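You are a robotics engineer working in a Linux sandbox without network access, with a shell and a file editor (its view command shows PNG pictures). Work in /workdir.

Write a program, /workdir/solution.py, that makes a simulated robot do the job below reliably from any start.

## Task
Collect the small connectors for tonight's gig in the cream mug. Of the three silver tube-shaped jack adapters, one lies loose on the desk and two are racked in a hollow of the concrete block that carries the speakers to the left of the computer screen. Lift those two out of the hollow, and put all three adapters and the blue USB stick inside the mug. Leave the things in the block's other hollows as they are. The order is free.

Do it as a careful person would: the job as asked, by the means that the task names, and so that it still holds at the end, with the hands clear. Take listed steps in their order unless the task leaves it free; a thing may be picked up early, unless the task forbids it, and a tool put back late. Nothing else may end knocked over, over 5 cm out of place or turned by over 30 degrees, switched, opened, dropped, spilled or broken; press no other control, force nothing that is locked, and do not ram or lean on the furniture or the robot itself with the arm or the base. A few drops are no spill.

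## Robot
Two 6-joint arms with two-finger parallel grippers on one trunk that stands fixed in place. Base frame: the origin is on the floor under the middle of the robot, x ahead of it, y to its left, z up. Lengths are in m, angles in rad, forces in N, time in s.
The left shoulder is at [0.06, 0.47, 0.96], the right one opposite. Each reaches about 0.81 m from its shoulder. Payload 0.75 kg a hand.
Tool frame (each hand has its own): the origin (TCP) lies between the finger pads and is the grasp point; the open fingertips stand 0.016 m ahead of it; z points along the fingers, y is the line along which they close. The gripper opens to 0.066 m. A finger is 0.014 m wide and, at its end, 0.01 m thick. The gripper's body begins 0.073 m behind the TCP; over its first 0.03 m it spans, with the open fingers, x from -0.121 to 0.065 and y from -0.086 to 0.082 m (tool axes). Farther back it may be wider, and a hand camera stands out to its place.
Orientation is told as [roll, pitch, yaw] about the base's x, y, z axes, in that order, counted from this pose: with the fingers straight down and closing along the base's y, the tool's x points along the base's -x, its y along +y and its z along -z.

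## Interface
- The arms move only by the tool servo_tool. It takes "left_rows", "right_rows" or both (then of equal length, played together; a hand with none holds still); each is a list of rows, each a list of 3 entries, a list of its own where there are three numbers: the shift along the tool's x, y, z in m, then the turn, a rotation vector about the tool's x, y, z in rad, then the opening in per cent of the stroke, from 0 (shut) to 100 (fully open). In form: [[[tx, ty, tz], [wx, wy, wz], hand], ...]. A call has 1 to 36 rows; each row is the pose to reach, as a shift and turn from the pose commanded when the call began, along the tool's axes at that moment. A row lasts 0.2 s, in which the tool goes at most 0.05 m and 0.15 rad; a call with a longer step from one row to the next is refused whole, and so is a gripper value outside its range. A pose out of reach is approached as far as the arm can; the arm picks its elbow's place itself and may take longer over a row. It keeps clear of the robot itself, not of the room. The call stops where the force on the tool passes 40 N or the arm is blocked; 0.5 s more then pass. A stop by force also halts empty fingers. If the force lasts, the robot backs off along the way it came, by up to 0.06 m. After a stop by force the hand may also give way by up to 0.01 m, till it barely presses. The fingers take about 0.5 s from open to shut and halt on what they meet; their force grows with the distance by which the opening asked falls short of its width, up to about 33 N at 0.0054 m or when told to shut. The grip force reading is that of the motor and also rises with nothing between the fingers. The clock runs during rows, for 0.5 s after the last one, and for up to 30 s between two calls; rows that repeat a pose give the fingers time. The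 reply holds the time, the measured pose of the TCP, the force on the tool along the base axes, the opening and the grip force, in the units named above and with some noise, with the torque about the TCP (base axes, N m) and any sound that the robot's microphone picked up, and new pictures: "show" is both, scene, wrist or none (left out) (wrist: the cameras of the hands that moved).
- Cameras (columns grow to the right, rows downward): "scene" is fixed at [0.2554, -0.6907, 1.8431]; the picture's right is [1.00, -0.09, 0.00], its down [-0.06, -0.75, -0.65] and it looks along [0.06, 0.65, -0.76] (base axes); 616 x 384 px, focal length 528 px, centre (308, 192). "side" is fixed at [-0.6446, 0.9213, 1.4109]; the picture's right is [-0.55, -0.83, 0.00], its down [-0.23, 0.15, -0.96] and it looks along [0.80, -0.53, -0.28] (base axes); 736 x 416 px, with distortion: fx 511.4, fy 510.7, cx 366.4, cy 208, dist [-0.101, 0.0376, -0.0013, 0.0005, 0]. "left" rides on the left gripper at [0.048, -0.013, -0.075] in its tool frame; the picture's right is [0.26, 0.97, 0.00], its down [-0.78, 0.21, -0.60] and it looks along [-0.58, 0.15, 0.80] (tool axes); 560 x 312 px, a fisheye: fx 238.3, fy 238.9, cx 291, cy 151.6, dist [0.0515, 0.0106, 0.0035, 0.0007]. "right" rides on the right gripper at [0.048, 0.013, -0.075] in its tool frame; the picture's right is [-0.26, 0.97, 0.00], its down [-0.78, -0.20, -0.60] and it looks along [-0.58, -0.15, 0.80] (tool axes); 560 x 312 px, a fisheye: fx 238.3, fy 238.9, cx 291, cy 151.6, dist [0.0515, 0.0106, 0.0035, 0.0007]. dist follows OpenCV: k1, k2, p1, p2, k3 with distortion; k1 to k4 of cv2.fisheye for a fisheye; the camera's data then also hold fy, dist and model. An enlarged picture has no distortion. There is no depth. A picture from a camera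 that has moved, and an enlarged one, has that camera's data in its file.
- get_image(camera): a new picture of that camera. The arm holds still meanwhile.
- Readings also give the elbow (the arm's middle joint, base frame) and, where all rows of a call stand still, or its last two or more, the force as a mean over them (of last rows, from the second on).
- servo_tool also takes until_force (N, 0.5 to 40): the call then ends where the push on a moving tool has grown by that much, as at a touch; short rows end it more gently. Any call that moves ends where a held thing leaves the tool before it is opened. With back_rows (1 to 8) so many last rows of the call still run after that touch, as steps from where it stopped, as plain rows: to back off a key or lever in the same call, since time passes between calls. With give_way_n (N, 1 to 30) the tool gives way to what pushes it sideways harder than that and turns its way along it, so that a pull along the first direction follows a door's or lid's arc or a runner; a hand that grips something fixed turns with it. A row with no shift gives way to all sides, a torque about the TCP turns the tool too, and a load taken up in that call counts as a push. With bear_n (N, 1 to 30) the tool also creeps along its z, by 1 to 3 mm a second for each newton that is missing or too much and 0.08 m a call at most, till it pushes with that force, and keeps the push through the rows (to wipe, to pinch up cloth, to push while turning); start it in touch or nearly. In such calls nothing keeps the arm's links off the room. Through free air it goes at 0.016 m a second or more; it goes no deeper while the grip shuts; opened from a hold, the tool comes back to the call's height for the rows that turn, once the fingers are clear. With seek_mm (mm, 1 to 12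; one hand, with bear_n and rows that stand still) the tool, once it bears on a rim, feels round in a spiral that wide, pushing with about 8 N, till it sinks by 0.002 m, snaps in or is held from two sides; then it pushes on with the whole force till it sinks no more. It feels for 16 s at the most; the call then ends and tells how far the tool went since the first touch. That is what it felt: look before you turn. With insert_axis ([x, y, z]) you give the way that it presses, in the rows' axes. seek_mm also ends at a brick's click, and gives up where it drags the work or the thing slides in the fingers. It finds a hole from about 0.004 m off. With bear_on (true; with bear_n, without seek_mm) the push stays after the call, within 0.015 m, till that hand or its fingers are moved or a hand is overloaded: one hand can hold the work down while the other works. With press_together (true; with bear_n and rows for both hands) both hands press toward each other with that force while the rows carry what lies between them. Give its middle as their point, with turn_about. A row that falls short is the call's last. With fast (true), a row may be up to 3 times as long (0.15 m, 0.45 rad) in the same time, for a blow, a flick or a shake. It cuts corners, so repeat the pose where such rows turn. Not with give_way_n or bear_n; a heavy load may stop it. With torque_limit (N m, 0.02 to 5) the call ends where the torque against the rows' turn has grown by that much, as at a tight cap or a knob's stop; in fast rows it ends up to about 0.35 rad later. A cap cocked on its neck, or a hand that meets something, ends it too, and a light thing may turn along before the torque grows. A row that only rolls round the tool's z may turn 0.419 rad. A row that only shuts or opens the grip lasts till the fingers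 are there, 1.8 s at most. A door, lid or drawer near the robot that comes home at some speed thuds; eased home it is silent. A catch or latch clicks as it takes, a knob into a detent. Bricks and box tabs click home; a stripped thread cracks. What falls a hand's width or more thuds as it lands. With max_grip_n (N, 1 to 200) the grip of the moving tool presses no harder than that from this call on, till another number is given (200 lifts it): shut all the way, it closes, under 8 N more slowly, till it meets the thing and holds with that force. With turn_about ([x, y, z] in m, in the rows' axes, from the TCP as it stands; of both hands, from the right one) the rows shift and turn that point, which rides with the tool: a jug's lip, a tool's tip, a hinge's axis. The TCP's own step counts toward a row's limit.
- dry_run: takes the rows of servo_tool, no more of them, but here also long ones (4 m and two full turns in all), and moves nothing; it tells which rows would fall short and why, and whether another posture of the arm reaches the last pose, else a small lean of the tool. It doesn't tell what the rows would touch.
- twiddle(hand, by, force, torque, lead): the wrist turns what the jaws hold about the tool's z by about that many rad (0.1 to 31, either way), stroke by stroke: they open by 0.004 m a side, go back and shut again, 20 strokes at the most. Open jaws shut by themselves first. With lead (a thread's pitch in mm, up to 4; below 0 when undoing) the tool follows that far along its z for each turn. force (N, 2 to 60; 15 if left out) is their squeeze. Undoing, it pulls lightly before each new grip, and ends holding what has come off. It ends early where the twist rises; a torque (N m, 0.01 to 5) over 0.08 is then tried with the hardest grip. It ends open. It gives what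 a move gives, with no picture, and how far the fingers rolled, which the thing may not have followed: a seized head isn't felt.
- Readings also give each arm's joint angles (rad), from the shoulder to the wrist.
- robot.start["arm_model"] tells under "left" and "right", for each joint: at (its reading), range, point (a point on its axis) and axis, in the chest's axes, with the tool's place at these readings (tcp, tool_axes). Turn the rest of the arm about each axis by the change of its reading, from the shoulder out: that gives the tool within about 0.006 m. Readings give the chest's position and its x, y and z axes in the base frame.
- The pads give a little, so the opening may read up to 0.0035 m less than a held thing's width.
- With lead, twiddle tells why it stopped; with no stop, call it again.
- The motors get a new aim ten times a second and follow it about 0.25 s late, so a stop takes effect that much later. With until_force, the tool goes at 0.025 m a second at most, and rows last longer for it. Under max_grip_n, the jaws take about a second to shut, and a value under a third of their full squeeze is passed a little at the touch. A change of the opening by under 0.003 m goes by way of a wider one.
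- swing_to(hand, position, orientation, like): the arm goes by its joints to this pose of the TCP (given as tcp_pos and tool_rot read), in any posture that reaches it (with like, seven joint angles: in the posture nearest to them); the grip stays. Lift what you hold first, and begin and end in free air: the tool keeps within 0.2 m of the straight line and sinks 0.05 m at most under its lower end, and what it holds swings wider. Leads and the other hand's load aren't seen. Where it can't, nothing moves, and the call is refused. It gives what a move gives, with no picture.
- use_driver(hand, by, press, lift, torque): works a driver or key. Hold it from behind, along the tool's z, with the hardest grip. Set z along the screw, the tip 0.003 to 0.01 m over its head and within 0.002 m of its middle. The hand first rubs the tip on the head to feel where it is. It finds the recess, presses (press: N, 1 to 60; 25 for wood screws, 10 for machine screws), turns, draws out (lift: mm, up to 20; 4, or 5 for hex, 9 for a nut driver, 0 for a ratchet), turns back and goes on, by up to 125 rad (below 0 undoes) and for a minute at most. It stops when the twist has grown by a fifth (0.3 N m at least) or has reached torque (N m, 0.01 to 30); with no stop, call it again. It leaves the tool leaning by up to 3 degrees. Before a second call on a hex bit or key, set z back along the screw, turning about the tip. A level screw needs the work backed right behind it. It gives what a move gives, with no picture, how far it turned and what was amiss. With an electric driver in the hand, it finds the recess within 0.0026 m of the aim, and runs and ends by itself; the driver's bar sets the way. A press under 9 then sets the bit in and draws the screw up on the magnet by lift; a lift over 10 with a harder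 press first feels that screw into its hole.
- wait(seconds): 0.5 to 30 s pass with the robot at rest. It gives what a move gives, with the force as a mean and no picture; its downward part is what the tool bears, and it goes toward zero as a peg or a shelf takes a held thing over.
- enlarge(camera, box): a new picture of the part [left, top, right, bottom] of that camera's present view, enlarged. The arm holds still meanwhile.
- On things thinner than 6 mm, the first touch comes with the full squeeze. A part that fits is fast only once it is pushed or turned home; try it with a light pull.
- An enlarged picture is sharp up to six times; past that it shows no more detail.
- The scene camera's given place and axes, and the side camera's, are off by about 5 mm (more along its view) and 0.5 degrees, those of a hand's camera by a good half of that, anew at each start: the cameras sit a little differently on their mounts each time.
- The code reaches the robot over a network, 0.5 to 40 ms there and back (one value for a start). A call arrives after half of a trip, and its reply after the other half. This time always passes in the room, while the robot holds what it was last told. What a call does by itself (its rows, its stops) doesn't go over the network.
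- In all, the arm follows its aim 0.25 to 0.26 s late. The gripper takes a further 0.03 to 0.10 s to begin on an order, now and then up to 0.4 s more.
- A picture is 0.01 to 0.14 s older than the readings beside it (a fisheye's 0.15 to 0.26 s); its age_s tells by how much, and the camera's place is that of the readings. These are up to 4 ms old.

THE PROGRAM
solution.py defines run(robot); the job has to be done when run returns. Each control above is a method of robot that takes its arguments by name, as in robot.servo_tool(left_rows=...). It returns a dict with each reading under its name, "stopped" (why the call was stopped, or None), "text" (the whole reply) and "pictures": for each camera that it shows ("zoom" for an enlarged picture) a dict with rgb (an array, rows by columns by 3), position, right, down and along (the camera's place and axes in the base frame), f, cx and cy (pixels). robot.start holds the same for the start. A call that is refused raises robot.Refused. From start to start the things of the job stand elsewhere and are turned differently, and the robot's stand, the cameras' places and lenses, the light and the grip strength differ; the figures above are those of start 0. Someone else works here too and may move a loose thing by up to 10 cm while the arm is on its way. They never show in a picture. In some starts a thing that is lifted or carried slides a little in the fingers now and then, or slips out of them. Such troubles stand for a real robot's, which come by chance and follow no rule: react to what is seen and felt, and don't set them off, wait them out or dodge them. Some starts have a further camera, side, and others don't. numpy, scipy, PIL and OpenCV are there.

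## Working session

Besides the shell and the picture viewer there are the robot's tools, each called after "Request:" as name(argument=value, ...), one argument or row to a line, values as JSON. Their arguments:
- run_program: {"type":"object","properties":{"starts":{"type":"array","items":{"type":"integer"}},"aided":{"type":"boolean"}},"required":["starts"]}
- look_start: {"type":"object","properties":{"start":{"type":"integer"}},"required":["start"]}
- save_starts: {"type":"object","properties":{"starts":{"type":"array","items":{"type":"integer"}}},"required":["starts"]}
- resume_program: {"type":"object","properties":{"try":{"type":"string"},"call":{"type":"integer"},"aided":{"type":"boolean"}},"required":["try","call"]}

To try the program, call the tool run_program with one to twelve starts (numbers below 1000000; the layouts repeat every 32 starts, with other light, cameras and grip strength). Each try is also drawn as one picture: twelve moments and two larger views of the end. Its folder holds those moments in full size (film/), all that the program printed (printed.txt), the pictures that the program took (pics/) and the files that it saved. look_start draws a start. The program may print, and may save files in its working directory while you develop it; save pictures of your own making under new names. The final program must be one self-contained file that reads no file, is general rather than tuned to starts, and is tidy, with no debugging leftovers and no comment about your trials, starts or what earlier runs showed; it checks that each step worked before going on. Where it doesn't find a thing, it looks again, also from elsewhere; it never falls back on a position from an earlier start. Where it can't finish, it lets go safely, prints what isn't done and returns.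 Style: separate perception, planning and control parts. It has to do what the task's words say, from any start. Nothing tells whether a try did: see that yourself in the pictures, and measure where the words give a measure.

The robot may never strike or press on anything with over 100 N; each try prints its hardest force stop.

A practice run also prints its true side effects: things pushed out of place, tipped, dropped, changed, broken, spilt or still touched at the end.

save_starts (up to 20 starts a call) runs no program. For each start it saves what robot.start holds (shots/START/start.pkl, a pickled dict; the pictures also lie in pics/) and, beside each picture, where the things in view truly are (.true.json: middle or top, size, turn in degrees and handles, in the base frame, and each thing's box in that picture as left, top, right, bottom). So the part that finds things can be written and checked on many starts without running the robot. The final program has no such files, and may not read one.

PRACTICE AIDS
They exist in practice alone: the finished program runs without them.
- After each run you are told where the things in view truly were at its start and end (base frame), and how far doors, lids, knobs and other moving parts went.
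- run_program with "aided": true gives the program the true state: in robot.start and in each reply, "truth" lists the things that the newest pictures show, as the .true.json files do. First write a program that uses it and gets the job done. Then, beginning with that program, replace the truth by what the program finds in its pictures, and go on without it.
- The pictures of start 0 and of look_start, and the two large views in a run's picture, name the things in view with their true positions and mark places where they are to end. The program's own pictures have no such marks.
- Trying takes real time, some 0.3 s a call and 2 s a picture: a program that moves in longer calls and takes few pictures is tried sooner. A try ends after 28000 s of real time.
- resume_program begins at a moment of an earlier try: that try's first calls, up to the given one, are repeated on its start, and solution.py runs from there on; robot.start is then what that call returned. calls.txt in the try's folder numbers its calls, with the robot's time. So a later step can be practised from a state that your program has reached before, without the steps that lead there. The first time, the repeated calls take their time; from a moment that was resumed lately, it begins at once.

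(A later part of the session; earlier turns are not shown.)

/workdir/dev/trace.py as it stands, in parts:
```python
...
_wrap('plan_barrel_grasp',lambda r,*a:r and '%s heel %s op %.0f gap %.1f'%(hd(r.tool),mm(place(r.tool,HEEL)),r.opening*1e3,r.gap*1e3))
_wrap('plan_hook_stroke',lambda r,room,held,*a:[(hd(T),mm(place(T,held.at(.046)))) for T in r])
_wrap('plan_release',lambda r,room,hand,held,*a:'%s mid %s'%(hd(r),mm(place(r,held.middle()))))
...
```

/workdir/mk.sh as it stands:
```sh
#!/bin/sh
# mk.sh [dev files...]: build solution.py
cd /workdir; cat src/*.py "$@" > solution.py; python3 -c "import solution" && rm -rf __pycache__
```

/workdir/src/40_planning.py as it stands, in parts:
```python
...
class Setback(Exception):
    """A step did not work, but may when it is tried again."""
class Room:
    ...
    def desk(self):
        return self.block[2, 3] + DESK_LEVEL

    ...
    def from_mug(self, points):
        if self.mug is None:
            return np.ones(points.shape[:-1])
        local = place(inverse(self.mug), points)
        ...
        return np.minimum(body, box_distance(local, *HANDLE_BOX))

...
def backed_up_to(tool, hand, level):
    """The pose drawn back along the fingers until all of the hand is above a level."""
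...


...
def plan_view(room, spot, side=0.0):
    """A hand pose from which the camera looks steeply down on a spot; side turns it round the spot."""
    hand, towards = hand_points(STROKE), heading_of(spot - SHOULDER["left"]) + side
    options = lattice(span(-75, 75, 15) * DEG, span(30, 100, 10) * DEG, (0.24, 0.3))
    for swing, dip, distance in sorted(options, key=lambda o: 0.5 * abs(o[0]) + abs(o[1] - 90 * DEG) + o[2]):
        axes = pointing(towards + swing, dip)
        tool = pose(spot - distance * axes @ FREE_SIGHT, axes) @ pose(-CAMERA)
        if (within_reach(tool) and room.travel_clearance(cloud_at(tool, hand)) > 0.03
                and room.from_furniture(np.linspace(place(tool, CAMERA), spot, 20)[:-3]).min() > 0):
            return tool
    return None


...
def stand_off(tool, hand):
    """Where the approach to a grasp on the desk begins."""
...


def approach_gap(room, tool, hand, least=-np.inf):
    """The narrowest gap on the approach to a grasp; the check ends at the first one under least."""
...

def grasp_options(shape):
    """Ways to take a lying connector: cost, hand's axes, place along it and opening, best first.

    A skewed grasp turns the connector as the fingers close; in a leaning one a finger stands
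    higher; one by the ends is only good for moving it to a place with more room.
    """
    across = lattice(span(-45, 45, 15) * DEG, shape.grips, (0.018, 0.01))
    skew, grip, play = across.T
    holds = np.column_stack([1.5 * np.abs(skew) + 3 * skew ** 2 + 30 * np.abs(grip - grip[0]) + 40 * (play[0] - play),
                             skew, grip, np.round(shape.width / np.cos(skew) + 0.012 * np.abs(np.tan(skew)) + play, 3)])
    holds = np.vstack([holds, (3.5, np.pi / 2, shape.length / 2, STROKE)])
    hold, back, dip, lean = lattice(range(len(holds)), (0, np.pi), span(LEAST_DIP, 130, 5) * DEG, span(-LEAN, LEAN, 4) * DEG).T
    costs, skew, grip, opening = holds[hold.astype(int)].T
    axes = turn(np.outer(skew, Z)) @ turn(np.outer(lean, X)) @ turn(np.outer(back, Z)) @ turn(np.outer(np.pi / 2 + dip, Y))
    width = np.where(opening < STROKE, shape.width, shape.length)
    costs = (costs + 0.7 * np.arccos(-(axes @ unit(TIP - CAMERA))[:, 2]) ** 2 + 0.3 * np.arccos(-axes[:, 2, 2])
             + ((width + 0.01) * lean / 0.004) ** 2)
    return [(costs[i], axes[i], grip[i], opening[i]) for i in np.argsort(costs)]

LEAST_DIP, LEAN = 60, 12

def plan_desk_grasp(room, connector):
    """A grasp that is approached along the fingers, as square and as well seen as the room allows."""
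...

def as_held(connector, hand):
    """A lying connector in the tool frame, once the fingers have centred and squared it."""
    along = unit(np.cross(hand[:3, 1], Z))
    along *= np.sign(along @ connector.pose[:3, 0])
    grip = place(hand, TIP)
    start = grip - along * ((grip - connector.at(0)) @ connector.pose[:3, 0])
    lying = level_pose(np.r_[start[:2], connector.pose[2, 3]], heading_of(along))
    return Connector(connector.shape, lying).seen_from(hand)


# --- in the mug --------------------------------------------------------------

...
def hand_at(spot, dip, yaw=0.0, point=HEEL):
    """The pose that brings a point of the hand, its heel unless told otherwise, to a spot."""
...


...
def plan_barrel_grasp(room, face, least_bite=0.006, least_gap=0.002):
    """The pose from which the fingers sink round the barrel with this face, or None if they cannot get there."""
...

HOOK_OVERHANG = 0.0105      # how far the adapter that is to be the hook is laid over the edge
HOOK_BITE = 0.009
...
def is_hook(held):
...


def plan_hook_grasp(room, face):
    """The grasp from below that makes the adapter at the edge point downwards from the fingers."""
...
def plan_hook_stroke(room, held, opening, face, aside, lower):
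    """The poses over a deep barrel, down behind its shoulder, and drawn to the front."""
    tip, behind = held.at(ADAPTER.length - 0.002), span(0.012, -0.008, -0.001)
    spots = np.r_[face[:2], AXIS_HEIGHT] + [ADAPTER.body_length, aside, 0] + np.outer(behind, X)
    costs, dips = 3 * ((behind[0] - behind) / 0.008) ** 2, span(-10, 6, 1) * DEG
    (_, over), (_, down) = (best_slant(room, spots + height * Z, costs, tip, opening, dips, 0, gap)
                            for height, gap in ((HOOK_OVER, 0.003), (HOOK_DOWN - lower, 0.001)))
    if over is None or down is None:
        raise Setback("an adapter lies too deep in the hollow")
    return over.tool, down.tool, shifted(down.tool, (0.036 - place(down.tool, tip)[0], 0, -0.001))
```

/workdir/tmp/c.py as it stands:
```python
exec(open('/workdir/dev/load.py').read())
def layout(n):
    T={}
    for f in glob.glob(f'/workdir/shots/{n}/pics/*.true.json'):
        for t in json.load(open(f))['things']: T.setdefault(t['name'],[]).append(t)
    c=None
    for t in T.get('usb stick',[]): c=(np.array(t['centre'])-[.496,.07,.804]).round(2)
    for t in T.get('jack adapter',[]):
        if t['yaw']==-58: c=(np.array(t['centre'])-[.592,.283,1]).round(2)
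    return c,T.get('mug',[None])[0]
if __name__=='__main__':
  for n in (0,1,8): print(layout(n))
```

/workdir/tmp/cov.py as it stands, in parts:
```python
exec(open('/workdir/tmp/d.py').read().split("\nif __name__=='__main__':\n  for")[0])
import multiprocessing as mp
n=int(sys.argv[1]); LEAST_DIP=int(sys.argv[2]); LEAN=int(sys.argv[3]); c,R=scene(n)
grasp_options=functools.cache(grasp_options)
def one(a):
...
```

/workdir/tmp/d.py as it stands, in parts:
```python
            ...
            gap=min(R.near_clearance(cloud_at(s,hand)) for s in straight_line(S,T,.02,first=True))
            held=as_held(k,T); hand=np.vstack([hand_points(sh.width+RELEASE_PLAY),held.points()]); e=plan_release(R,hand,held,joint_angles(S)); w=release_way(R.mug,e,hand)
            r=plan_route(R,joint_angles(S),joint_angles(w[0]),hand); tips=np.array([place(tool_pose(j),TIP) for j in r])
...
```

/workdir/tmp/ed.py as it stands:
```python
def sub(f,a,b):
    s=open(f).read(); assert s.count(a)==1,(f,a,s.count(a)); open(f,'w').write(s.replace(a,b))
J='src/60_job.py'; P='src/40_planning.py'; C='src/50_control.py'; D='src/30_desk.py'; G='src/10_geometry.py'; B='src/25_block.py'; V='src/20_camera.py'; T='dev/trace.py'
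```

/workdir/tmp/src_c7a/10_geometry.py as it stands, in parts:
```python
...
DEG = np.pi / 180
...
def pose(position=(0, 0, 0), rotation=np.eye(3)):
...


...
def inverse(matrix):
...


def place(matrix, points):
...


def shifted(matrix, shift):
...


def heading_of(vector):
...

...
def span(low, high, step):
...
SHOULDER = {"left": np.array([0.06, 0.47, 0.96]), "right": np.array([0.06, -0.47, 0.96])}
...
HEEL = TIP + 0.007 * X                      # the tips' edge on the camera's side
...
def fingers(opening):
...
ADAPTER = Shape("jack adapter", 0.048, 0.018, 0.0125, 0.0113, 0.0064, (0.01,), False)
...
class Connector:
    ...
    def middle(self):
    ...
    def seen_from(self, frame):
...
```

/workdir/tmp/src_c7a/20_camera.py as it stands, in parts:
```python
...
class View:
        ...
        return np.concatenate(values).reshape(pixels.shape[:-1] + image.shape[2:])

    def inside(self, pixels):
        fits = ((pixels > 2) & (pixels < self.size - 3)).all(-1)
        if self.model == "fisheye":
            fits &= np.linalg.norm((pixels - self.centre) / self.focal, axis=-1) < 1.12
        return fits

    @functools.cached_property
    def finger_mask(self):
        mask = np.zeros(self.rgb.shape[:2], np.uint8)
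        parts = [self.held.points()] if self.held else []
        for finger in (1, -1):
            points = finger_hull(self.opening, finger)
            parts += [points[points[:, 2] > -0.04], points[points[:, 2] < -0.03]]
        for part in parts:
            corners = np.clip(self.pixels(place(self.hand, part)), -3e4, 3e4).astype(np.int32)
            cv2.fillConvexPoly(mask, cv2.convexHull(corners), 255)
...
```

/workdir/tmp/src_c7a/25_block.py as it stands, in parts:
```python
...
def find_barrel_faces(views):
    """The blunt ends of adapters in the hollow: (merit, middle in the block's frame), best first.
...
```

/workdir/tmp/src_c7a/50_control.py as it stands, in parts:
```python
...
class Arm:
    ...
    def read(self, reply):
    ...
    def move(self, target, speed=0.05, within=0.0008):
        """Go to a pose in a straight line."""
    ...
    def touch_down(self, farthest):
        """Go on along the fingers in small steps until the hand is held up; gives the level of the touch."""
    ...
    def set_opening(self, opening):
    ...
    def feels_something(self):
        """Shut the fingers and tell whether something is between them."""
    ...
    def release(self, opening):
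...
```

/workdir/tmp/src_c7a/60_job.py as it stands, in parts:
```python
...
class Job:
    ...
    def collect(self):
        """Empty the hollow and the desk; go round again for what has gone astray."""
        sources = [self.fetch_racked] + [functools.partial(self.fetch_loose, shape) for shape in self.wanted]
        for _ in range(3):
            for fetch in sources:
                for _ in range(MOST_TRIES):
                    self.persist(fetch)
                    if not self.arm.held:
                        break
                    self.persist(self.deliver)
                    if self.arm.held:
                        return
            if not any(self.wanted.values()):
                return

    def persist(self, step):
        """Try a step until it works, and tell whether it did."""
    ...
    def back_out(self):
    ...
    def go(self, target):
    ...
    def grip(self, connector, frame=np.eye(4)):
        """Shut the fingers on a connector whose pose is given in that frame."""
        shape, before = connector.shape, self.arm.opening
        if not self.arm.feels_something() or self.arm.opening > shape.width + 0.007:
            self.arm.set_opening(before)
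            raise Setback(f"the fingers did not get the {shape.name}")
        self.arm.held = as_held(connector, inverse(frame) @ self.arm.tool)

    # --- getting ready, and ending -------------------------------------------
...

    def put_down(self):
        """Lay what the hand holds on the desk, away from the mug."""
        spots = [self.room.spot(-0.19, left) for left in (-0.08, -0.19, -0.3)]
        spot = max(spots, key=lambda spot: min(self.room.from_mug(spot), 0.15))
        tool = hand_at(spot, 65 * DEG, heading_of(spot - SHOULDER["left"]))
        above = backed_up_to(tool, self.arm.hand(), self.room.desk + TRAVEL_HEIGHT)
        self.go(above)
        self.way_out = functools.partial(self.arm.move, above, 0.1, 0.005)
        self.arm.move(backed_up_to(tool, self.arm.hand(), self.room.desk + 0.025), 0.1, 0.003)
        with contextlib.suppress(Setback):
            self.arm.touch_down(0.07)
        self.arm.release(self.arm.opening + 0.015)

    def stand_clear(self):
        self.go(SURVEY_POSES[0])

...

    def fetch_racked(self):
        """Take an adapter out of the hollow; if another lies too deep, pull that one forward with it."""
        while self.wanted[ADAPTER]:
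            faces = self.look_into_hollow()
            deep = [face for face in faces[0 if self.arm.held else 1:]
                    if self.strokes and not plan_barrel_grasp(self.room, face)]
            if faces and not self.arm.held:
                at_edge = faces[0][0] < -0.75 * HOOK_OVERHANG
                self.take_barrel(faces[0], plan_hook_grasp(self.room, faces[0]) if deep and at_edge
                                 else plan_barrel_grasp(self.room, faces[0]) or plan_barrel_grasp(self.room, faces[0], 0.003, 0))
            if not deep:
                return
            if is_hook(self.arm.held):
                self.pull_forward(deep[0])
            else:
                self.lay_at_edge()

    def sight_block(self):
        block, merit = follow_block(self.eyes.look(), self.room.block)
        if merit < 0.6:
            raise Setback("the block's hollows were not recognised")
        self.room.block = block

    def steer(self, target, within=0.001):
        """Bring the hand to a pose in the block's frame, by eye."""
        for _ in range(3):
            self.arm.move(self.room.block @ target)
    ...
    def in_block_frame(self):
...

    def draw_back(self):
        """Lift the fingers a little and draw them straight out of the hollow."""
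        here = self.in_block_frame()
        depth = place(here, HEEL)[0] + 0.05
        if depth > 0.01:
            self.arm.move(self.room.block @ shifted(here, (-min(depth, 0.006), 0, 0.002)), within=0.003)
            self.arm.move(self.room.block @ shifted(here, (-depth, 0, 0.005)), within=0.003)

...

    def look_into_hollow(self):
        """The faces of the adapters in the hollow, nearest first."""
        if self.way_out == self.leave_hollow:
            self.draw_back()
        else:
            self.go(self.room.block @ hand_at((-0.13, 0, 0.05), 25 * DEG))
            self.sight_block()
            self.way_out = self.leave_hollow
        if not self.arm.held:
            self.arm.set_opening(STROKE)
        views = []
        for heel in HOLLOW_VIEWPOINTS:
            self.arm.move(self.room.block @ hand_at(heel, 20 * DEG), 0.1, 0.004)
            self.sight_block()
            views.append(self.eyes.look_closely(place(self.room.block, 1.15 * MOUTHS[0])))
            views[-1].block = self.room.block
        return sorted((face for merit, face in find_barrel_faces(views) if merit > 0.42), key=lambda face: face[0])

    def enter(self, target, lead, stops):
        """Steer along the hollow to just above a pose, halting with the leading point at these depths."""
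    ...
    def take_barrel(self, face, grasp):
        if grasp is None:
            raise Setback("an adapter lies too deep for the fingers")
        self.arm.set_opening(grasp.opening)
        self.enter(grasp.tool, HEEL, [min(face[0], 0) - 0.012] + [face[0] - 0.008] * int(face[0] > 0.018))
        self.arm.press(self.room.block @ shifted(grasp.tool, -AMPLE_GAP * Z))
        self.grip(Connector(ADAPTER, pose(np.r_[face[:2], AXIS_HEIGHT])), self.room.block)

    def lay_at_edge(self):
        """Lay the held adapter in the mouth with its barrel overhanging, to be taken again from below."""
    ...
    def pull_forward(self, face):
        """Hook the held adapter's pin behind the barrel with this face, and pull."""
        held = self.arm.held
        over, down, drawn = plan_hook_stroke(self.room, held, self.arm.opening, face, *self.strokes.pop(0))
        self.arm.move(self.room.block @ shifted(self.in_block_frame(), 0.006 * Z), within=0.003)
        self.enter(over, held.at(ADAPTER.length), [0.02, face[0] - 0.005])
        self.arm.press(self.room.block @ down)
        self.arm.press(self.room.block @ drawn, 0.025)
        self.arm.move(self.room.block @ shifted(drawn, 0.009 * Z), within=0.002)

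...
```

```bash
cd /workdir; cat > tmp/a.py <<'E'
exec(open('tmp/ed.py').read())
sub(P,'''def as_held(connector, hand):
    """A lying connector in the tool frame, once the fingers have centred and squared it."""
''','''def is_square(shape, opening):
    """Whether fingers that are this far apart hold such a connector across its body."""
    return opening < shape.width + 0.005


def as_held(connector, hand, opening):
    """A lying connector in the tool frame, once the fingers have centred and perhaps squared it."""
    if not is_square(connector.shape, opening):
        held = connector.seen_from(hand)
        return Connector(held.shape, shifted(held.pose, -held.middle()[1] * Y))
''')
sub(P,'''# --- in the mug ---''','''def plan_put_down(room, tool, hand):
    """Where to bring a held connector down on a free part of the desk, at about its present slant."""
    spots = [room.spot(-0.19, left) for left in (-0.03, -0.13, -0.25)]
    spot = max(spots, key=lambda spot: min(room.from_mug(spot), 0.09))
    dip = np.clip(np.arccos(-tool[2, 0]), 65 * DEG, 110 * DEG)
    sides = [heading_of(spot - SHOULDER["left"]) + swing * DEG for swing in (0, 45, -45, 90, -90)]
    options = [backed_up_to(hand_at(spot, dip, side), hand, room.desk) for side in sides]
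    return max(options, key=lambda option: min(approach_gap(room, option, hand), 0.02))


# --- in the mug ---''')
sub(P,'''HOOK_OVERHANG =''','''WAY_OUT = np.array([(0.005, -0.016), (-0.125, -0.069)])     # the heel's way past the recorder, over the bare desk
HOOK_OVERHANG =''')
sub(P,'''    """The poses over a deep barrel, down behind its shoulder, and drawn to the front."""''','''    """The poses over a deep barrel, down behind its shoulder, and drawn to the front; None if it is too deep."""''')
sub(P,'''        raise Setback("an adapter lies too deep in the hollow")
''','''        return None
''')
sub(J,'''                    self.persist(self.deliver)
                    if self.arm.held:''','''                    self.persist(self.deliver if is_square(self.arm.held.shape, self.arm.opening) else self.put_down)
                    if self.arm.held:''')
sub(J,'''        shape, before = connector.shape, self.arm.opening
        if not self.arm.feels_something() or self.arm.opening > shape.width + 0.007:
            self.arm.set_opening(before)
            raise Setback(f"the fingers did not get the {shape.name}")
        self.arm.held = as_held(connector, inverse(frame) @ self.arm.tool)
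''','''        before = self.arm.opening
        if not self.arm.feels_something() or self.arm.opening > before - 0.002:
            self.arm.set_opening(before)
            raise Setback(f"the fingers did not get the {connector.shape.name}")
        self.arm.held = as_held(connector, inverse(frame) @ self.arm.tool, self.arm.opening)
''')
a=open(J).read(); i=a.index('    def put_down'); j=a.index('    def stand_clear')
open(J,'w').write(a[:i]+'''    def put_down(self):
        """Lay what the hand holds on a free part of the desk."""
        self.back_out()
        if self.arm.held:
            hand = self.arm.hand()
            tool = plan_put_down(self.room, self.arm.tool, hand)
            self.go(stand_off(tool, hand))
            self.way_out = self.rise
            self.arm.move(backed_up_to(tool, hand, self.room.desk + 0.02), 0.1, 0.003)
            self.arm.touch_down(0.06)
            self.arm.release(self.arm.opening + 0.015)

'''+a[j:])
a=open(J).read(); i=a.index('    def fetch_racked'); j=a.index('    def sight_block')
open(J,'w').write(a[:i]+'''    def fetch_racked(self):
        """Take an adapter out of the hollow; if another lies too deep, pull that one forward with it."""
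        while self.wanted[ADAPTER]:
            near, deep = [], []
            for face in self.look_into_hollow():
                (near if plan_barrel_grasp(self.room, face) else deep).append(face)
            if not self.arm.held:
                if not near + deep:
                    return
                face = near[0] if near else deep.pop(0)
                if deep and self.strokes and face[0] < -0.75 * HOOK_OVERHANG:
                    grasp = plan_hook_grasp(self.room, face)
                else:
                    grasp = plan_barrel_grasp(self.room, face) or plan_barrel_grasp(self.room, face, 0.003, 0)
                if grasp is None:
                    print("An adapter lies too deep in the hollow for the fingers.")
                    return
                self.take_barrel(face, grasp)
            if not (deep and self.strokes):
                return
            if is_hook(self.arm.held):
                self.pull_forward(deep[0])
            else:
                self.lay_at_edge()

'''+a[j:])
a=open(J).read(); i=a.index('    def draw_back'); j=a.index('    def look_into_hollow')
open(J,'w').write(a[:i]+'''    def draw_back(self, depth=-0.05):
        """Lift the fingers a little and draw them straight back until the heel is at that depth."""
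        here = self.in_block_frame()
        way = place(here, HEEL)[0] - depth
        if way > 0:
            self.arm.move(self.room.block @ shifted(here, (-min(way, 0.006), 0, 0.002)), within=0.003)
            self.arm.move(self.room.block @ shifted(here, (-way, 0, 0.005)), within=0.003)

    def leave_hollow(self):
        """Draw the hand out and to the right, so that an adapter is not carried over the recorder's buttons."""
        here = self.in_block_frame()
        if self.arm.held and place(here, HEEL)[0] > -0.03:
            self.draw_back(WAY_OUT[0, 0])
            height = place(here, HEEL)[2] + 0.005
            self.arm.move(self.room.block @ pose(np.r_[WAY_OUT[0], height], here[:3, :3]) @ pose(-HEEL), within=0.0015)
        else:
            self.draw_back()
        self.arm.move(self.room.block @ hand_at(np.r_[WAY_OUT[1], 0.025], 20 * DEG), 0.2, 0.01)

'''+a[j:])
sub(J,'''        """The faces of the adapters in the hollow, nearest first."""''','''        """The faces of the adapters in the hollow, those nearest to the way out first."""''')
sub(J,'''        return sorted((face for merit, face in find_barrel_faces(views) if merit > 0.42), key=lambda face: face[0])''',
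'''        faces = [face for merit, face in find_barrel_faces(views) if merit > 0.42]
        return sorted(faces, key=lambda face: face[0] + face[1] / 2)''')
sub(J,'''        if grasp is None:
            raise Setback("an adapter lies too deep for the fingers")
        self.arm.set_opening(grasp.opening)
        self.enter(''','''        self.arm.set_opening(grasp.opening)
        self.enter(''')
sub(J,'''        over, down, drawn = plan_hook_stroke(self.room, held, self.arm.opening, face, *self.strokes.pop(0))
''','''        stroke = plan_hook_stroke(self.room, held, self.arm.opening, face, *self.strokes.pop(0))
        if stroke is None:
            self.strokes.clear()
            return
        over, down, drawn = stroke
''')
sub(T,"lambda r,room,held,*a:[(hd","lambda r,room,held,*a:r and [(hd")
sub(P,"span(LEAST_DIP, 130, 5) * DEG, span(-LEAN, LEAN, 4) * DEG","span(60, 130, 5) * DEG, span(-20, 20, 4) * DEG")
sub(P,"\nLEAST_DIP, LEAN = 60, 12\n","\n")
sub(P,"def grasp_options","@functools.cache\ndef grasp_options")
sub('tmp/d.py','as_held(k,T)','as_held(k,T,.012)'); sub('tmp/d.py','g.tool)\n        e=','g.tool,.012)\n        e=')
sub('tmp/cov.py',"; LEAST_DIP=int(sys.argv[2]); LEAN=int(sys.argv[3])","")
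E
python3 tmp/a.py; (python3 tmp/d.py 0 1 2 4 8 9 | cut -c1-150 > tmp/o1 &  python3 tmp/d.py 13 16 17 20 26 29 10 15| cut -c1-150 > tmp/o2; wait); cat tmp/o1 tmp/o2
```

```text
0 h 180 d105 l  0 o30 gap 59 > h -89 d 60 l  0 z72 n16 x 80| h 180 d105 l  0 o36 gap 38 > h 136 d110 l  0 z79 n 8 x 69| h   0 d 18 l  0 > h -14 d 60 l
1 h  -0 d 90 l-12 o30 gap 11 > h 104 d110 l  0 z70 n12 x 67| h 165 d116 l 16 o40 gap  8 > h 149 d110 l  0 z69 n 9 x 56| h   0 d 18 l  0 > h -16 d 70 l
2 h  -0 d 95 l -8 o30 gap 16 > h -19 d 90 l  0 z74 n11 x 50| h 165 d100 l  4 o40 gap 13 > h 146 d100 l  0 z74 n10 x 60| h   0 d 18 l  0 > h  86 d100 l
4 h-150 d 75 l  4 o39 gap 13 > h -79 d 70 l  0 z74 n13 x101| h 165 d100 l 12 o40 gap 12 > h -79 d 70 l  0 z71 n13 x100| h   0 d 18 l  0 > h 116 d110 l
8 h-165 d 85 l  4 o34 gap 15 > h-147 d 80 l  0 z71 n 8 x 44| h  15 d 60 l -4 o40 gap 13 > h  33 d 90 l  0 z71 n 9 x 47| h   0 d 18 l  0 > h  18 d 80 l
9 h 180 d110 l  4 o30 gap 15 > h -59 d 60 l  0 z69 n16 x 70| h 180 d110 l  8 o36 gap  9 > h 151 d110 l  0 z74 n 8 x 94| h   0 d 18 l  0 > h -14 d 60 l
13 h 180 d105 l  0 o30 gap 32 > h -80 d 50 l  0 z76 n16 x 83| h 150 d130 l  4 o46 gap 11 > h -65 d 50 l  0 z69 n21 x 99| h   0 d 18 l  0 > h -35 d 60 
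16 h  -0 d 95 l-12 o30 gap 15 > h -25 d100 l  0 z68 n10 x 85| h-165 d 90 l  0 o40 gap 11 > h-160 d 80 l  0 z74 n10 x 89| h   0 d 18 l  0 > h 125 d100 
17 h  -0 d 95 l -8 o30 gap 15 > h -21 d 90 l  0 z74 n 9 x 38| h 165 d105 l 12 o40 gap  8 > h 144 d100 l  0 z69 n 9 x 41| h   0 d 18 l  0 > h  84 d100 
20 h 180 d120 l  0 o30 gap 15 > h -54 d 50 l  0 z73 n18 x 44| h 165 d115 l  4 o40 gap 11 > h -69 d 50 l  0 z80 n13 x109| h   0 d 18 l  0 > h  -9 d 50 
26 h 180 d125 l  4 o30 gap 13 > h -84 d 70 l  0 z62 n25 x 27| h 180 d 95 l  8 o36 gap 17 > h 141 d100 l  0 z73 n 8 x 93| h   0 d 18 l  0 > h -24 d 70 
29 h 180 d105 l  4 o30 gap 16 > h -84 d 70 l  0 z68 n17 x 57| h 180 d105 l  8 o36 gap 15 > h -84 d 70 l  0 z72 n12 x 56| h   0 d 18 l  0 > h -24 d 70 
10 h  15 d 95 l -4 o34 gap 15 > h  84 d110 l  0 z74 n11 x 74| h 165 d110 l  4 o40 gap 13 > h 144 d100 l  0 z72 n 9 x 64| h   0 d 18 l  0 > h  -6 d 70 
15 h   0 d 90 l  0 o30 gap 16 > h  66 d110 l  0 z75 n10 x 42| h 165 d115 l  0 o40 gap 19 > h 156 d100 l  0 z73 n 9 x 32| h   0 d 18 l  0 > h 111 d100 
```

```bash
cd /workdir; ./mk.sh dev/trace.py
```

```text
(no output)
```

Request:
run_program(
  starts=[1,101,104,113,116,122],
  aided=true,
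)

```text
start 1: the program ran to its end; ended at 586 s after 294 calls; force stops 0; side effects: none; picture: runs/034_start1/film.png
truly, at the start (base frame, m): jack adapter middle [0.692, 0.283, 1.0], turned -58.0 degrees; mug middle [0.464, 0.033, 0.847], turned -85.0 degrees; jack adapter middle [0.714, 0.25, 1.0], turned -60.0 degrees; jack adapter middle [0.524, 0.13, 0.806], turned -90.0 degrees; usb stick middle [0.596, 0.07, 0.804], turned -90.0 degrees; piano c 2 key middle [0.442, -0.048, 0.73], turned to -0.0 degrees (shut 0.0, open 3.0); piano d 2 key middle [0.443, -0.072, 0.731], turned to -0.0 degrees (shut 0.0, open 3.0); piano e 2 key middle [0.442, -0.096, 0.73], turned to -0.0 degrees (shut 0.0, open 3.0); piano f 2 key middle [0.441, -0.119, 0.73], turned to -0.0 degrees (shut 0.0, open 3.0); floor lamp switch middle [0.635, 0.93, 0.991], turned to 24.0 degrees (shut 0.0, open 24.0); piano g 2 key middle [0.442, -0.142, 0.73], turned to -0.0 degrees (shut 0.0, open 3.0); piano a 2 key middle [0.442, -0.167, 0.73], turned to -0.0 degrees (shut 0.0, open 3.0); piano b 2 key middle [0.441, -0.19, 0.73], turned to -0.0 degrees (shut 0.0, open 3.0); piano c 3 key middle [0.442, -0.213, 0.73], turned to -0.0 degrees (shut 0.0, open 3.0); piano d 3 key middle [0.443, -0.237, 0.731], turned to -0.0 degrees (shut 0.0, open 3.0); shift key middle [0.508, -0.299, 0.809], slid to -0.0 (shut 0.0, open 0.002)
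truly, at the end (base frame, m): jack adapter middle [0.464, 0.05, 0.812], turned -113.0 degrees; mug middle [0.462, 0.034, 0.847], turned -84.0 degrees; jack adapter middle [0.455, 0.036, 0.812], turned 77.0 degrees; jack adapter middle [0.477, 0.047, 0.816], turned 121.0 degrees; usb stick middle [0.471, 0.062, 0.824], turned 83.0 degrees; recorder power button middle [0.606, 0.314, 0.875], slid to -0.0 (shut 0.0, open 0.002); recorder new button middle [0.61, 0.296, 0.875], slid to -0.0 (shut 0.0, open 0.002); recorder check button middle [0.614, 0.278, 0.875], slid to -0.0 (shut 0.0, open 0.002); recorder play button middle [0.618, 0.26, 0.875], slid to -0.0 (shut 0.0, open 0.002); recorder record button middle [0.622, 0.242, 0.875], slid to -0.0 (shut 0.0, open 0.002); portable recorder middle [0.638, 0.283, 0.848], turned -78.0 degrees; pocket tuner middle [0.761, 0.176, 1.013], turned -59.0 degrees; left key middle [0.483, -0.561, 0.807], slid to -0.0 (shut 0.0, open 0.002); down key middle [0.482, -0.58, 0.807], slid to -0.0 (shut 0.0, open 0.002); ctrl key middle [0.484, -0.529, 0.807], slid to -0.0 (shut 0.0, open 0.002); right key middle [0.482, -0.599, 0.807], slid to -0.0 (shut 0.0, open 0.002)
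truly, parts that move: piano c 2 key turns from 0 (shut) to 3 (open) degrees: -0 at the start, -0 to -0 on the way, -0 at the end; piano d 2 key turns from 0 (shut) to 3 (open) degrees: -0 at the start, -0 to -0 on the way, -0 at the end; piano e 2 key turns from 0 (shut) to 3 (open) degrees: -0 at the start, -0 to -0 on the way, -0 at the end; piano f 2 key turns from 0 (shut) to 3 (open) degrees: -0 at the start, -0 to -0 on the way, -0 at the end; floor lamp switch turns from 0 (shut) to 24 (open) degrees: 24 at the start, 24 to 24 on the way, 24 at the end; piano g 2 key turns from 0 (shut) to 3 (open) degrees: -0 at the start, -0 to -0 on the way, -0 at the end; piano a 2 key turns from 0 (shut) to 3 (open) degrees: -0 at the start, -0 to -0 on the way, -0 at the end; piano b 2 key turns from 0 (shut) to 3 (open) degrees: -0 at the start, -0 to -0 on the way, -0 at the end
A jack adapter is in the mug.
A jack adapter is in the mug.
A jack adapter is in the mug.
Setback: the fingers did not get the USB stick
Setback: the fingers did not get the USB stick
A USB stick is in the mug.
All four connectors are in the mug.
calls 294 pics 72 cpu 131

start 101: the program ran to its end; ended at 410 s after 219 calls; force stops 0; side effects: none; picture: runs/034_start101/film.png
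truly, at the start (base frame, m): jack adapter middle [0.592, 0.333, 1.0], turned -58.0 degrees; mug middle [0.397, -0.054, 0.847], turned -154.0 degrees; jack adapter middle [0.614, 0.3, 1.0], turned -60.0 degrees; jack adapter middle [0.424, 0.18, 0.806], turned -90.0 degrees; usb stick middle [0.496, 0.12, 0.804], turned -90.0 degrees; ctrl key middle [0.39, -0.239, 0.807], slid to -0.0 (shut 0.0, open 0.002); fn key middle [0.389, -0.263, 0.807], slid to -0.0 (shut 0.0, open 0.002); shift key middle [0.408, -0.249, 0.809], slid to -0.0 (shut 0.0, open 0.002); caps key middle [0.426, -0.245, 0.81], slid to -0.0 (shut 0.0, open 0.002); alt key middle [0.389, -0.286, 0.807], slid to -0.0 (shut 0.0, open 0.002); z key middle [0.407, -0.279, 0.809], slid to -0.0 (shut 0.0, open 0.002); tab key middle [0.444, -0.243, 0.812], slid to -0.0 (shut 0.0, open 0.002); a key middle [0.425, -0.271, 0.81], slid to -0.0 (shut 0.0, open 0.002); x key middle [0.406, -0.298, 0.809], slid to -0.0 (shut 0.0, open 0.002); q key middle [0.444, -0.266, 0.812], slid to -0.0 (shut 0.0, open 0.002); tick key middle [0.462, -0.239, 0.814], slid to -0.0 (shut 0.0, open 0.002)
truly, at the end (base frame, m): jack adapter middle [0.397, -0.045, 0.813], turned 1.0 degrees; mug middle [0.397, -0.054, 0.847], turned -154.0 degrees; jack adapter middle [0.426, -0.047, 0.812], turned 176.0 degrees; jack adapter middle [0.417, -0.051, 0.813], turned -172.0 degrees; usb stick middle [0.417, -0.048, 0.822], turned 61.0 degrees; recorder record button middle [0.522, 0.292, 0.875], slid to -0.0 (shut 0.0, open 0.002); recorder play button middle [0.518, 0.31, 0.875], slid to -0.0 (shut 0.0, open 0.002); recorder check button middle [0.514, 0.328, 0.875], slid to -0.0 (shut 0.0, open 0.002); recorder new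 button middle [0.51, 0.346, 0.875], slid to -0.0 (shut 0.0, open 0.002); recorder power button middle [0.506, 0.364, 0.875], slid to -0.0 (shut 0.0, open 0.002); portable recorder middle [0.538, 0.333, 0.848], turned -78.0 degrees; pocket tuner middle [0.661, 0.226, 1.013], turned -59.0 degrees; right key middle [0.382, -0.549, 0.807], slid to -0.0 (shut 0.0, open 0.002); pad 0 key middle [0.381, -0.581, 0.807], slid to -0.0 (shut 0.0, open 0.002); down key middle [0.382, -0.53, 0.807], slid to -0.0 (shut 0.0, open 0.002); left key middle [0.383, -0.511, 0.807], slid to -0.0 (shut 0.0, open 0.002)
truly, parts that move: ctrl key slides from 0 (shut) to 2 (open) mm: -0 at the start, -0 to -0 on the way, -0 at the end; fn key slides from 0 (shut) to 2 (open) mm: -0 at the start, -0 to -0 on the way, -0 at the end; shift key slides from 0 (shut) to 2 (open) mm: -0 at the start, -0 to -0 on the way, -0 at the end; caps key slides from 0 (shut) to 2 (open) mm: -0 at the start, -0 to -0 on the way, -0 at the end; alt key slides from 0 (shut) to 2 (open) mm: -0 at the start, -0 to -0 on the way, -0 at the end; z key slides from 0 (shut) to 2 (open) mm: -0 at the start, -0 to -0 on the way, -0 at the end; tab key slides from 0 (shut) to 2 (open) mm: -0 at the start, -0 to -0 on the way, -0 at the end; a key slides from 0 (shut) to 2 (open) mm: -0 at the start, -0 to -0 on the way, -0 at the end
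A jack adapter is in the mug.
A jack adapter is in the mug.
A jack adapter is in the mug.
Setback: the USB stick is not where it was
A USB stick is in the mug.
All four connectors are in the mug.
calls 219 pics 61 cpu 78

start 104: the program ran to its end; ended at 391 s after 209 calls; force stops 0; side effects: none; picture: runs/034_start104/film.png
truly, at the start (base frame, m): jack adapter middle [0.592, 0.233, 1.0], turned -58.0 degrees; mug middle [0.343, 0.056, 0.847], turned 88.0 degrees; jack adapter middle [0.614, 0.2, 1.0], turned -60.0 degrees; jack adapter middle [0.424, 0.08, 0.806], turned -90.0 degrees; usb stick middle [0.496, 0.02, 0.804], turned -90.0 degrees; space bar middle [0.387, -0.456, 0.807], slid to -0.0 (shut 0.0, open 0.002); n key middle [0.404, -0.472, 0.809], slid to -0.0 (shut 0.0, open 0.002); b key middle [0.405, -0.454, 0.809], slid to -0.0 (shut 0.0, open 0.002); m key middle [0.404, -0.491, 0.809], slid to -0.0 (shut 0.0, open 0.002); alt key middle [0.385, -0.525, 0.807], slid to -0.0 (shut 0.0, open 0.002); v key middle [0.405, -0.435, 0.809], slid to -0.0 (shut 0.0, open 0.002); comma key middle [0.404, -0.51, 0.809], slid to -0.0 (shut 0.0, open 0.002); recorder power button middle [0.506, 0.264, 0.875], slid to -0.0 (shut 0.0, open 0.002); recorder new button middle [0.51, 0.246, 0.875], slid to -0.0 (shut 0.0, open 0.002); c key middle [0.406, -0.417, 0.809], slid to -0.0 (shut 0.0, open 0.002); h key middle [0.423, -0.464, 0.81], slid to -0.0 (shut 0.0, open 0.002)
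truly, at the end (base frame, m): jack adapter middle [0.383, -0.043, 0.813], turned 68.0 degrees; mug middle [0.373, -0.031, 0.847], turned 89.0 degrees; jack adapter middle [0.372, -0.062, 0.812], turned 105.0 degrees; jack adapter middle [0.37, -0.049, 0.814], turned 67.0 degrees; usb stick middle [0.366, -0.049, 0.823], turned -128.0 degrees; recorder power button middle [0.506, 0.264, 0.875], slid to -0.0 (shut 0.0, open 0.002); recorder new button middle [0.51, 0.246, 0.875], slid to -0.0 (shut 0.0, open 0.002); recorder check button middle [0.514, 0.228, 0.875], slid to -0.0 (shut 0.0, open 0.002); recorder play button middle [0.518, 0.21, 0.875], slid to -0.0 (shut 0.0, open 0.002); recorder record button middle [0.522, 0.192, 0.875], slid to -0.0 (shut 0.0, open 0.002); portable recorder middle [0.538, 0.233, 0.848], turned -78.0 degrees; pocket tuner middle [0.661, 0.126, 1.013], turned -59.0 degrees; menu key middle [0.384, -0.549, 0.807], slid to -0.0 (shut 0.0, open 0.002); ctrl key middle [0.384, -0.579, 0.807], slid to -0.0 (shut 0.0, open 0.002); alt key middle [0.385, -0.525, 0.807], slid to -0.0 (shut 0.0, open 0.002); left key middle [0.383, -0.611, 0.807], slid to -0.0 (shut 0.0, open 0.002)
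truly, parts that move: space bar slides from 0 (shut) to 2 (open) mm: -0 at the start, -0 to -0 on the way, -0 at the end; n key slides from 0 (shut) to 2 (open) mm: -0 at the start, -0 to -0 on the way, -0 at the end; b key slides from 0 (shut) to 2 (open) mm: -0 at the start, -0 to -0 on the way, -0 at the end; m key slides from 0 (shut) to 2 (open) mm: -0 at the start, -0 to -0 on the way, -0 at the end; alt key slides from 0 (shut) to 2 (open) mm: -0 at the start, -0 to -0 on the way, -0 at the end; v key slides from 0 (shut) to 2 (open) mm: -0 at the start, -0 to -0 on the way, -0 at the end; comma key slides from 0 (shut) to 2 (open) mm: -0 at the start, -0 to -0 on the way, -0 at the end; recorder power button slides from 0 (shut) to 2 (open) mm: -0 at the start, -0 to -0 on the way, -0 at the end
A jack adapter is in the mug.
A jack adapter is in the mug.
A jack adapter is in the mug.
A USB stick is in the mug.
All four connectors are in the mug.
calls 209 pics 54 cpu 73

start 113: the program ran to its end; ended at 557 s after 286 calls; force stops 0; side effects: none; picture: runs/034_start113/film.png
truly, at the start (base frame, m): jack adapter middle [0.642, 0.283, 1.0], turned -58.0 degrees; mug middle [0.415, 0.053, 0.847], turned 3.0 degrees; jack adapter middle [0.664, 0.25, 1.0], turned -60.0 degrees; jack adapter middle [0.474, 0.13, 0.806], turned -90.0 degrees; usb stick middle [0.546, 0.07, 0.804], turned -90.0 degrees; floor lamp switch middle [0.585, 0.93, 0.991], turned to 24.0 degrees (shut 0.0, open 24.0); piano c 2 key middle [0.392, -0.048, 0.73], turned to -0.0 degrees (shut 0.0, open 3.0); piano d 2 key middle [0.393, -0.072, 0.731], turned to -0.0 degrees (shut 0.0, open 3.0); piano e 2 key middle [0.392, -0.096, 0.73], turned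 to -0.0 degrees (shut 0.0, open 3.0); piano f 2 key middle [0.391, -0.119, 0.73], turned to -0.0 degrees (shut 0.0, open 3.0); piano g 2 key middle [0.392, -0.142, 0.73], turned to -0.0 degrees (shut 0.0, open 3.0); piano a 2 key middle [0.392, -0.167, 0.73], turned to -0.0 degrees (shut 0.0, open 3.0); interface link button middle [0.575, -0.129, 0.836], slid to -0.0 (shut 0.0, open 0.002); piano b 2 key middle [0.391, -0.19, 0.73], turned to -0.0 degrees (shut 0.0, open 3.0); ctrl key middle [0.44, -0.289, 0.807], slid to -0.0 (shut 0.0, open 0.002); interface mute button middle [0.575, -0.164, 0.836], slid to -0.0 (shut 0.0, open 0.002)
truly, at the end (base frame, m): jack adapter middle [0.409, 0.041, 0.815], turned 126.0 degrees; mug middle [0.415, 0.053, 0.847], turned 3.0 degrees; jack adapter middle [0.4, 0.054, 0.812], turned -110.0 degrees; jack adapter middle [0.398, 0.048, 0.817], turned -56.0 degrees; usb stick middle [0.404, 0.068, 0.827], turned -173.0 degrees; recorder power button middle [0.556, 0.314, 0.875], slid to -0.0 (shut 0.0, open 0.002); recorder new button middle [0.56, 0.296, 0.875], slid to -0.0 (shut 0.0, open 0.002); recorder check button middle [0.564, 0.278, 0.875], slid to -0.0 (shut 0.0, open 0.002); recorder play button middle [0.568, 0.26, 0.875], slid to -0.0 (shut 0.0, open 0.002); recorder record button middle [0.572, 0.242, 0.875], slid to -0.0 (shut 0.0, open 0.002); portable recorder middle [0.588, 0.283, 0.848], turned -78.0 degrees; pocket tuner middle [0.711, 0.176, 1.013], turned -59.0 degrees; left key middle [0.433, -0.561, 0.807], slid to -0.0 (shut 0.0, open 0.002); down key middle [0.432, -0.58, 0.807], slid to -0.0 (shut 0.0, open 0.002); ctrl key middle [0.434, -0.529, 0.807], slid to -0.0 (shut 0.0, open 0.002);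 right key middle [0.432, -0.599, 0.807], slid to -0.0 (shut 0.0, open 0.002)
truly, parts that move: floor lamp switch turns from 0 (shut) to 24 (open) degrees: 24 at the start, 24 to 24 on the way, 24 at the end; piano c 2 key turns from 0 (shut) to 3 (open) degrees: -0 at the start, -0 to -0 on the way, -0 at the end; piano d 2 key turns from 0 (shut) to 3 (open) degrees: -0 at the start, -0 to -0 on the way, -0 at the end; piano e 2 key turns from 0 (shut) to 3 (open) degrees: -0 at the start, -0 to -0 on the way, -0 at the end; piano f 2 key turns from 0 (shut) to 3 (open) degrees: -0 at the start, -0 to -0 on the way, -0 at the end; piano g 2 key turns from 0 (shut) to 3 (open) degrees: -0 at the start, -0 to -0 on the way, -0 at the end; piano a 2 key turns from 0 (shut) to 3 (open) degrees: -0 at the start, -0 to -0 on the way, -0 at the end; interface link button slides from 0 (shut) to 2 (open) mm: -0 at the start, -0 to -0 on the way, -0 at the end
A jack adapter is in the mug.
A jack adapter is in the mug.
Setback: the jack adapter is not where it was
A jack adapter is in the mug.
Setback: the fingers did not get the USB stick
A USB stick is in the mug.
All four connectors are in the mug.
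calls 286 pics 71 cpu 120

start 116: the program ran to its end; ended at 458 s after 244 calls; force stops 0; side effects: none; picture: runs/034_start116/film.png
truly, at the start (base frame, m): jack adapter middle [0.742, 0.383, 1.0], turned -58.0 degrees; mug middle [0.556, 0.077, 0.847], turned 113.0 degrees; jack adapter middle [0.764, 0.35, 1.0], turned -60.0 degrees; jack adapter middle [0.574, 0.23, 0.806], turned -90.0 degrees; usb stick middle [0.646, 0.17, 0.804], turned -90.0 degrees; down key middle [0.532, -0.48, 0.807], slid to -0.0 (shut 0.0, open 0.002); left key middle [0.533, -0.461, 0.807], slid to -0.0 (shut 0.0, open 0.002); right key middle [0.532, -0.499, 0.807], slid to -0.0 (shut 0.0, open 0.002); ctrl key middle [0.534, -0.429, 0.807], slid to -0.0 (shut 0.0, open 0.002); pad 0 key middle [0.531, -0.531, 0.807], slid to -0.0 (shut 0.0, open 0.002); menu key middle [0.534, -0.399, 0.807], slid to -0.0 (shut 0.0, open 0.002); pad dot key middle [0.53, -0.559, 0.807], slid to -0.0 (shut 0.0, open 0.002); up key middle [0.55, -0.48, 0.809], slid to -0.0 (shut 0.0, open 0.002); alt key middle [0.535, -0.375, 0.807], slid to -0.0 (shut 0.0, open 0.002); shift key middle [0.552, -0.427, 0.809], slid to -0.0 (shut 0.0, open 0.002); pad 1 key middle [0.549, -0.522, 0.809], slid to -0.0 (shut 0.0, open 0.002)
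truly, at the end (base frame, m): jack adapter middle [0.557, 0.054, 0.812], turned -97.0 degrees; mug middle [0.556, 0.077, 0.847], turned 113.0 degrees; usb stick middle [0.562, 0.061, 0.822], turned -135.0 degrees; recorder record button middle [0.672, 0.342, 0.875], slid to -0.0 (shut 0.0, open 0.002); recorder play button middle [0.668, 0.36, 0.875], slid to -0.0 (shut 0.0, open 0.002); recorder check button middle [0.664, 0.378, 0.875], slid to -0.0 (shut 0.0, open 0.002); recorder new button middle [0.66, 0.396, 0.875], slid to -0.0 (shut 0.0, open 0.002); recorder power button middle [0.656, 0.414, 0.875], slid to -0.0 (shut 0.0, open 0.002); piano c 2 key middle [0.492, 0.052, 0.73], turned to -0.0 degrees (shut 0.0, open 3.0); piano d 2 key middle [0.493, 0.028, 0.731], turned to -0.0 degrees (shut 0.0, open 3.0)
truly, parts that move: down key slides from 0 (shut) to 2 (open) mm: -0 at the start, -0 to -0 on the way, -0 at the end; left key slides from 0 (shut) to 2 (open) mm: -0 at the start, -0 to -0 on the way, -0 at the end; right key slides from 0 (shut) to 2 (open) mm: -0 at the start, -0 to -0 on the way, -0 at the end; ctrl key slides from 0 (shut) to 2 (open) mm: -0 at the start, -0 to -0 on the way, -0 at the end; pad 0 key slides from 0 (shut) to 2 (open) mm: -0 at the start, -0 to -0 on the way, -0 at the end; menu key slides from 0 (shut) to 2 (open) mm: -0 at the start, -0 to -0 on the way, -0 at the end; pad dot key slides from 0 (shut) to 2 (open) mm: -0 at the start, -0 to -0 on the way, -0 at the end; up key slides from 0 (shut) to 2 (open) mm: -0 at the start, -0 to -0 on the way, -0 at the end
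A jack adapter is in the mug.
A jack adapter is in the mug.
Setback: the jack adapter is not where it was
A jack adapter is in the mug.
A USB stick is in the mug.
All four connectors are in the mug.
calls 244 pics 64 cpu 84

start 122: the program ran to its end; ended at 353 s after 177 calls; force stops 0; side effects: none; picture: runs/034_start122/film.png
truly, at the start (base frame, m): jack adapter middle [0.592, 0.283, 1.0], turned -58.0 degrees; mug middle [0.38, -0.001, 0.847], turned -156.0 degrees; jack adapter middle [0.614, 0.25, 1.0], turned -60.0 degrees; jack adapter middle [0.424, 0.13, 0.806], turned -90.0 degrees; usb stick middle [0.496, 0.07, 0.804], turned -90.0 degrees; ctrl key middle [0.39, -0.289, 0.807], slid to -0.0 (shut 0.0, open 0.002); interface link button middle [0.525, -0.129, 0.836], slid to -0.0 (shut 0.0, open 0.002); piano e 2 key middle [0.342, -0.096, 0.73], turned to -0.0 degrees (shut 0.0, open 3.0); piano f 2 key middle [0.341, -0.119, 0.73], turned to -0.0 degrees (shut 0.0, open 3.0); piano d 2 key middle [0.343, -0.072, 0.731], turned to -0.0 degrees (shut 0.0, open 3.0); piano g 2 key middle [0.342, -0.143, 0.73], turned to -0.0 degrees (shut 0.0, open 3.0); interface mute button middle [0.524, -0.165, 0.836], slid to -0.0 (shut 0.0, open 0.002); piano c 2 key middle [0.342, -0.048, 0.73], turned to -0.0 degrees (shut 0.0, open 3.0); shift key middle [0.408, -0.299, 0.809], slid to -0.0 (shut 0.0, open 0.002); piano a 2 key middle [0.342, -0.167, 0.73], turned to -0.0 degrees (shut 0.0, open 3.0); fn key middle [0.389, -0.313, 0.807], slid to -0.0 (shut 0.0, open 0.002)
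truly, at the end (base frame, m): jack adapter middle [0.394, -0.004, 0.813], turned 118.0 degrees; mug middle [0.38, -0.001, 0.847], turned -156.0 degrees; jack adapter middle [0.4, -0.012, 0.831], turned 14.0 degrees; usb stick middle [0.404, 0.013, 0.83], turned 132.0 degrees; recorder new button middle [0.51, 0.296, 0.875], slid to -0.0 (shut 0.0, open 0.002); recorder check button middle [0.514, 0.278, 0.875], slid to -0.0 (shut 0.0, open 0.002); recorder power button middle [0.506, 0.314, 0.875], slid to -0.0 (shut 0.0, open 0.002); recorder play button middle [0.518, 0.26, 0.875], slid to -0.0 (shut 0.0, open 0.002); recorder record button middle [0.522, 0.242, 0.875], slid to -0.0 (shut 0.0, open 0.002); portable recorder middle [0.538, 0.283, 0.848], turned -78.0 degrees; pocket tuner middle [0.661, 0.176, 1.013], turned -59.0 degrees; left key middle [0.383, -0.561, 0.807], slid to -0.0 (shut 0.0, open 0.002); down key middle [0.382, -0.58, 0.807], slid to -0.0 (shut 0.0, open 0.002); ctrl key middle [0.383, -0.529, 0.807], slid to -0.0 (shut 0.0, open 0.002); right key middle [0.382, -0.599, 0.807], slid to -0.0 (shut 0.0, open 0.002); menu key middle [0.384, -0.499, 0.807], slid to -0.0 (shut 0.0, open 0.002)
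truly, parts that move: ctrl key slides from 0 (shut) to 2 (open) mm: -0 at the start, -0 to -0 on the way, -0 at the end; interface link button slides from 0 (shut) to 2 (open) mm: -0 at the start, -0 to -0 on the way, -0 at the end; piano e 2 key turns from 0 (shut) to 3 (open) degrees: -0 at the start, -0 to -0 on the way, -0 at the end; piano f 2 key turns from 0 (shut) to 3 (open) degrees: -0 at the start, -0 to -0 on the way, -0 at the end; piano d 2 key turns from 0 (shut) to 3 (open) degrees: -0 at the start, -0 to -0 on the way, -0 at the end; piano g 2 key turns from 0 (shut) to 3 (open) degrees: -0 at the start, -0 to -0 on the way, -0 at the end; interface mute button slides from 0 (shut) to 2 (open) mm: -0 at the start, -0 to -0 on the way, -0 at the end; piano c 2 key turns from 0 (shut) to 3 (open) degrees: -0 at the start, -0 to -0 on the way, -0 at the end
A jack adapter is in the mug.
A jack adapter is in the mug.
A jack adapter is in the mug.
A USB stick is in the mug.
All four connectors are in the mug.
calls 177 pics 53 cpu 74
```

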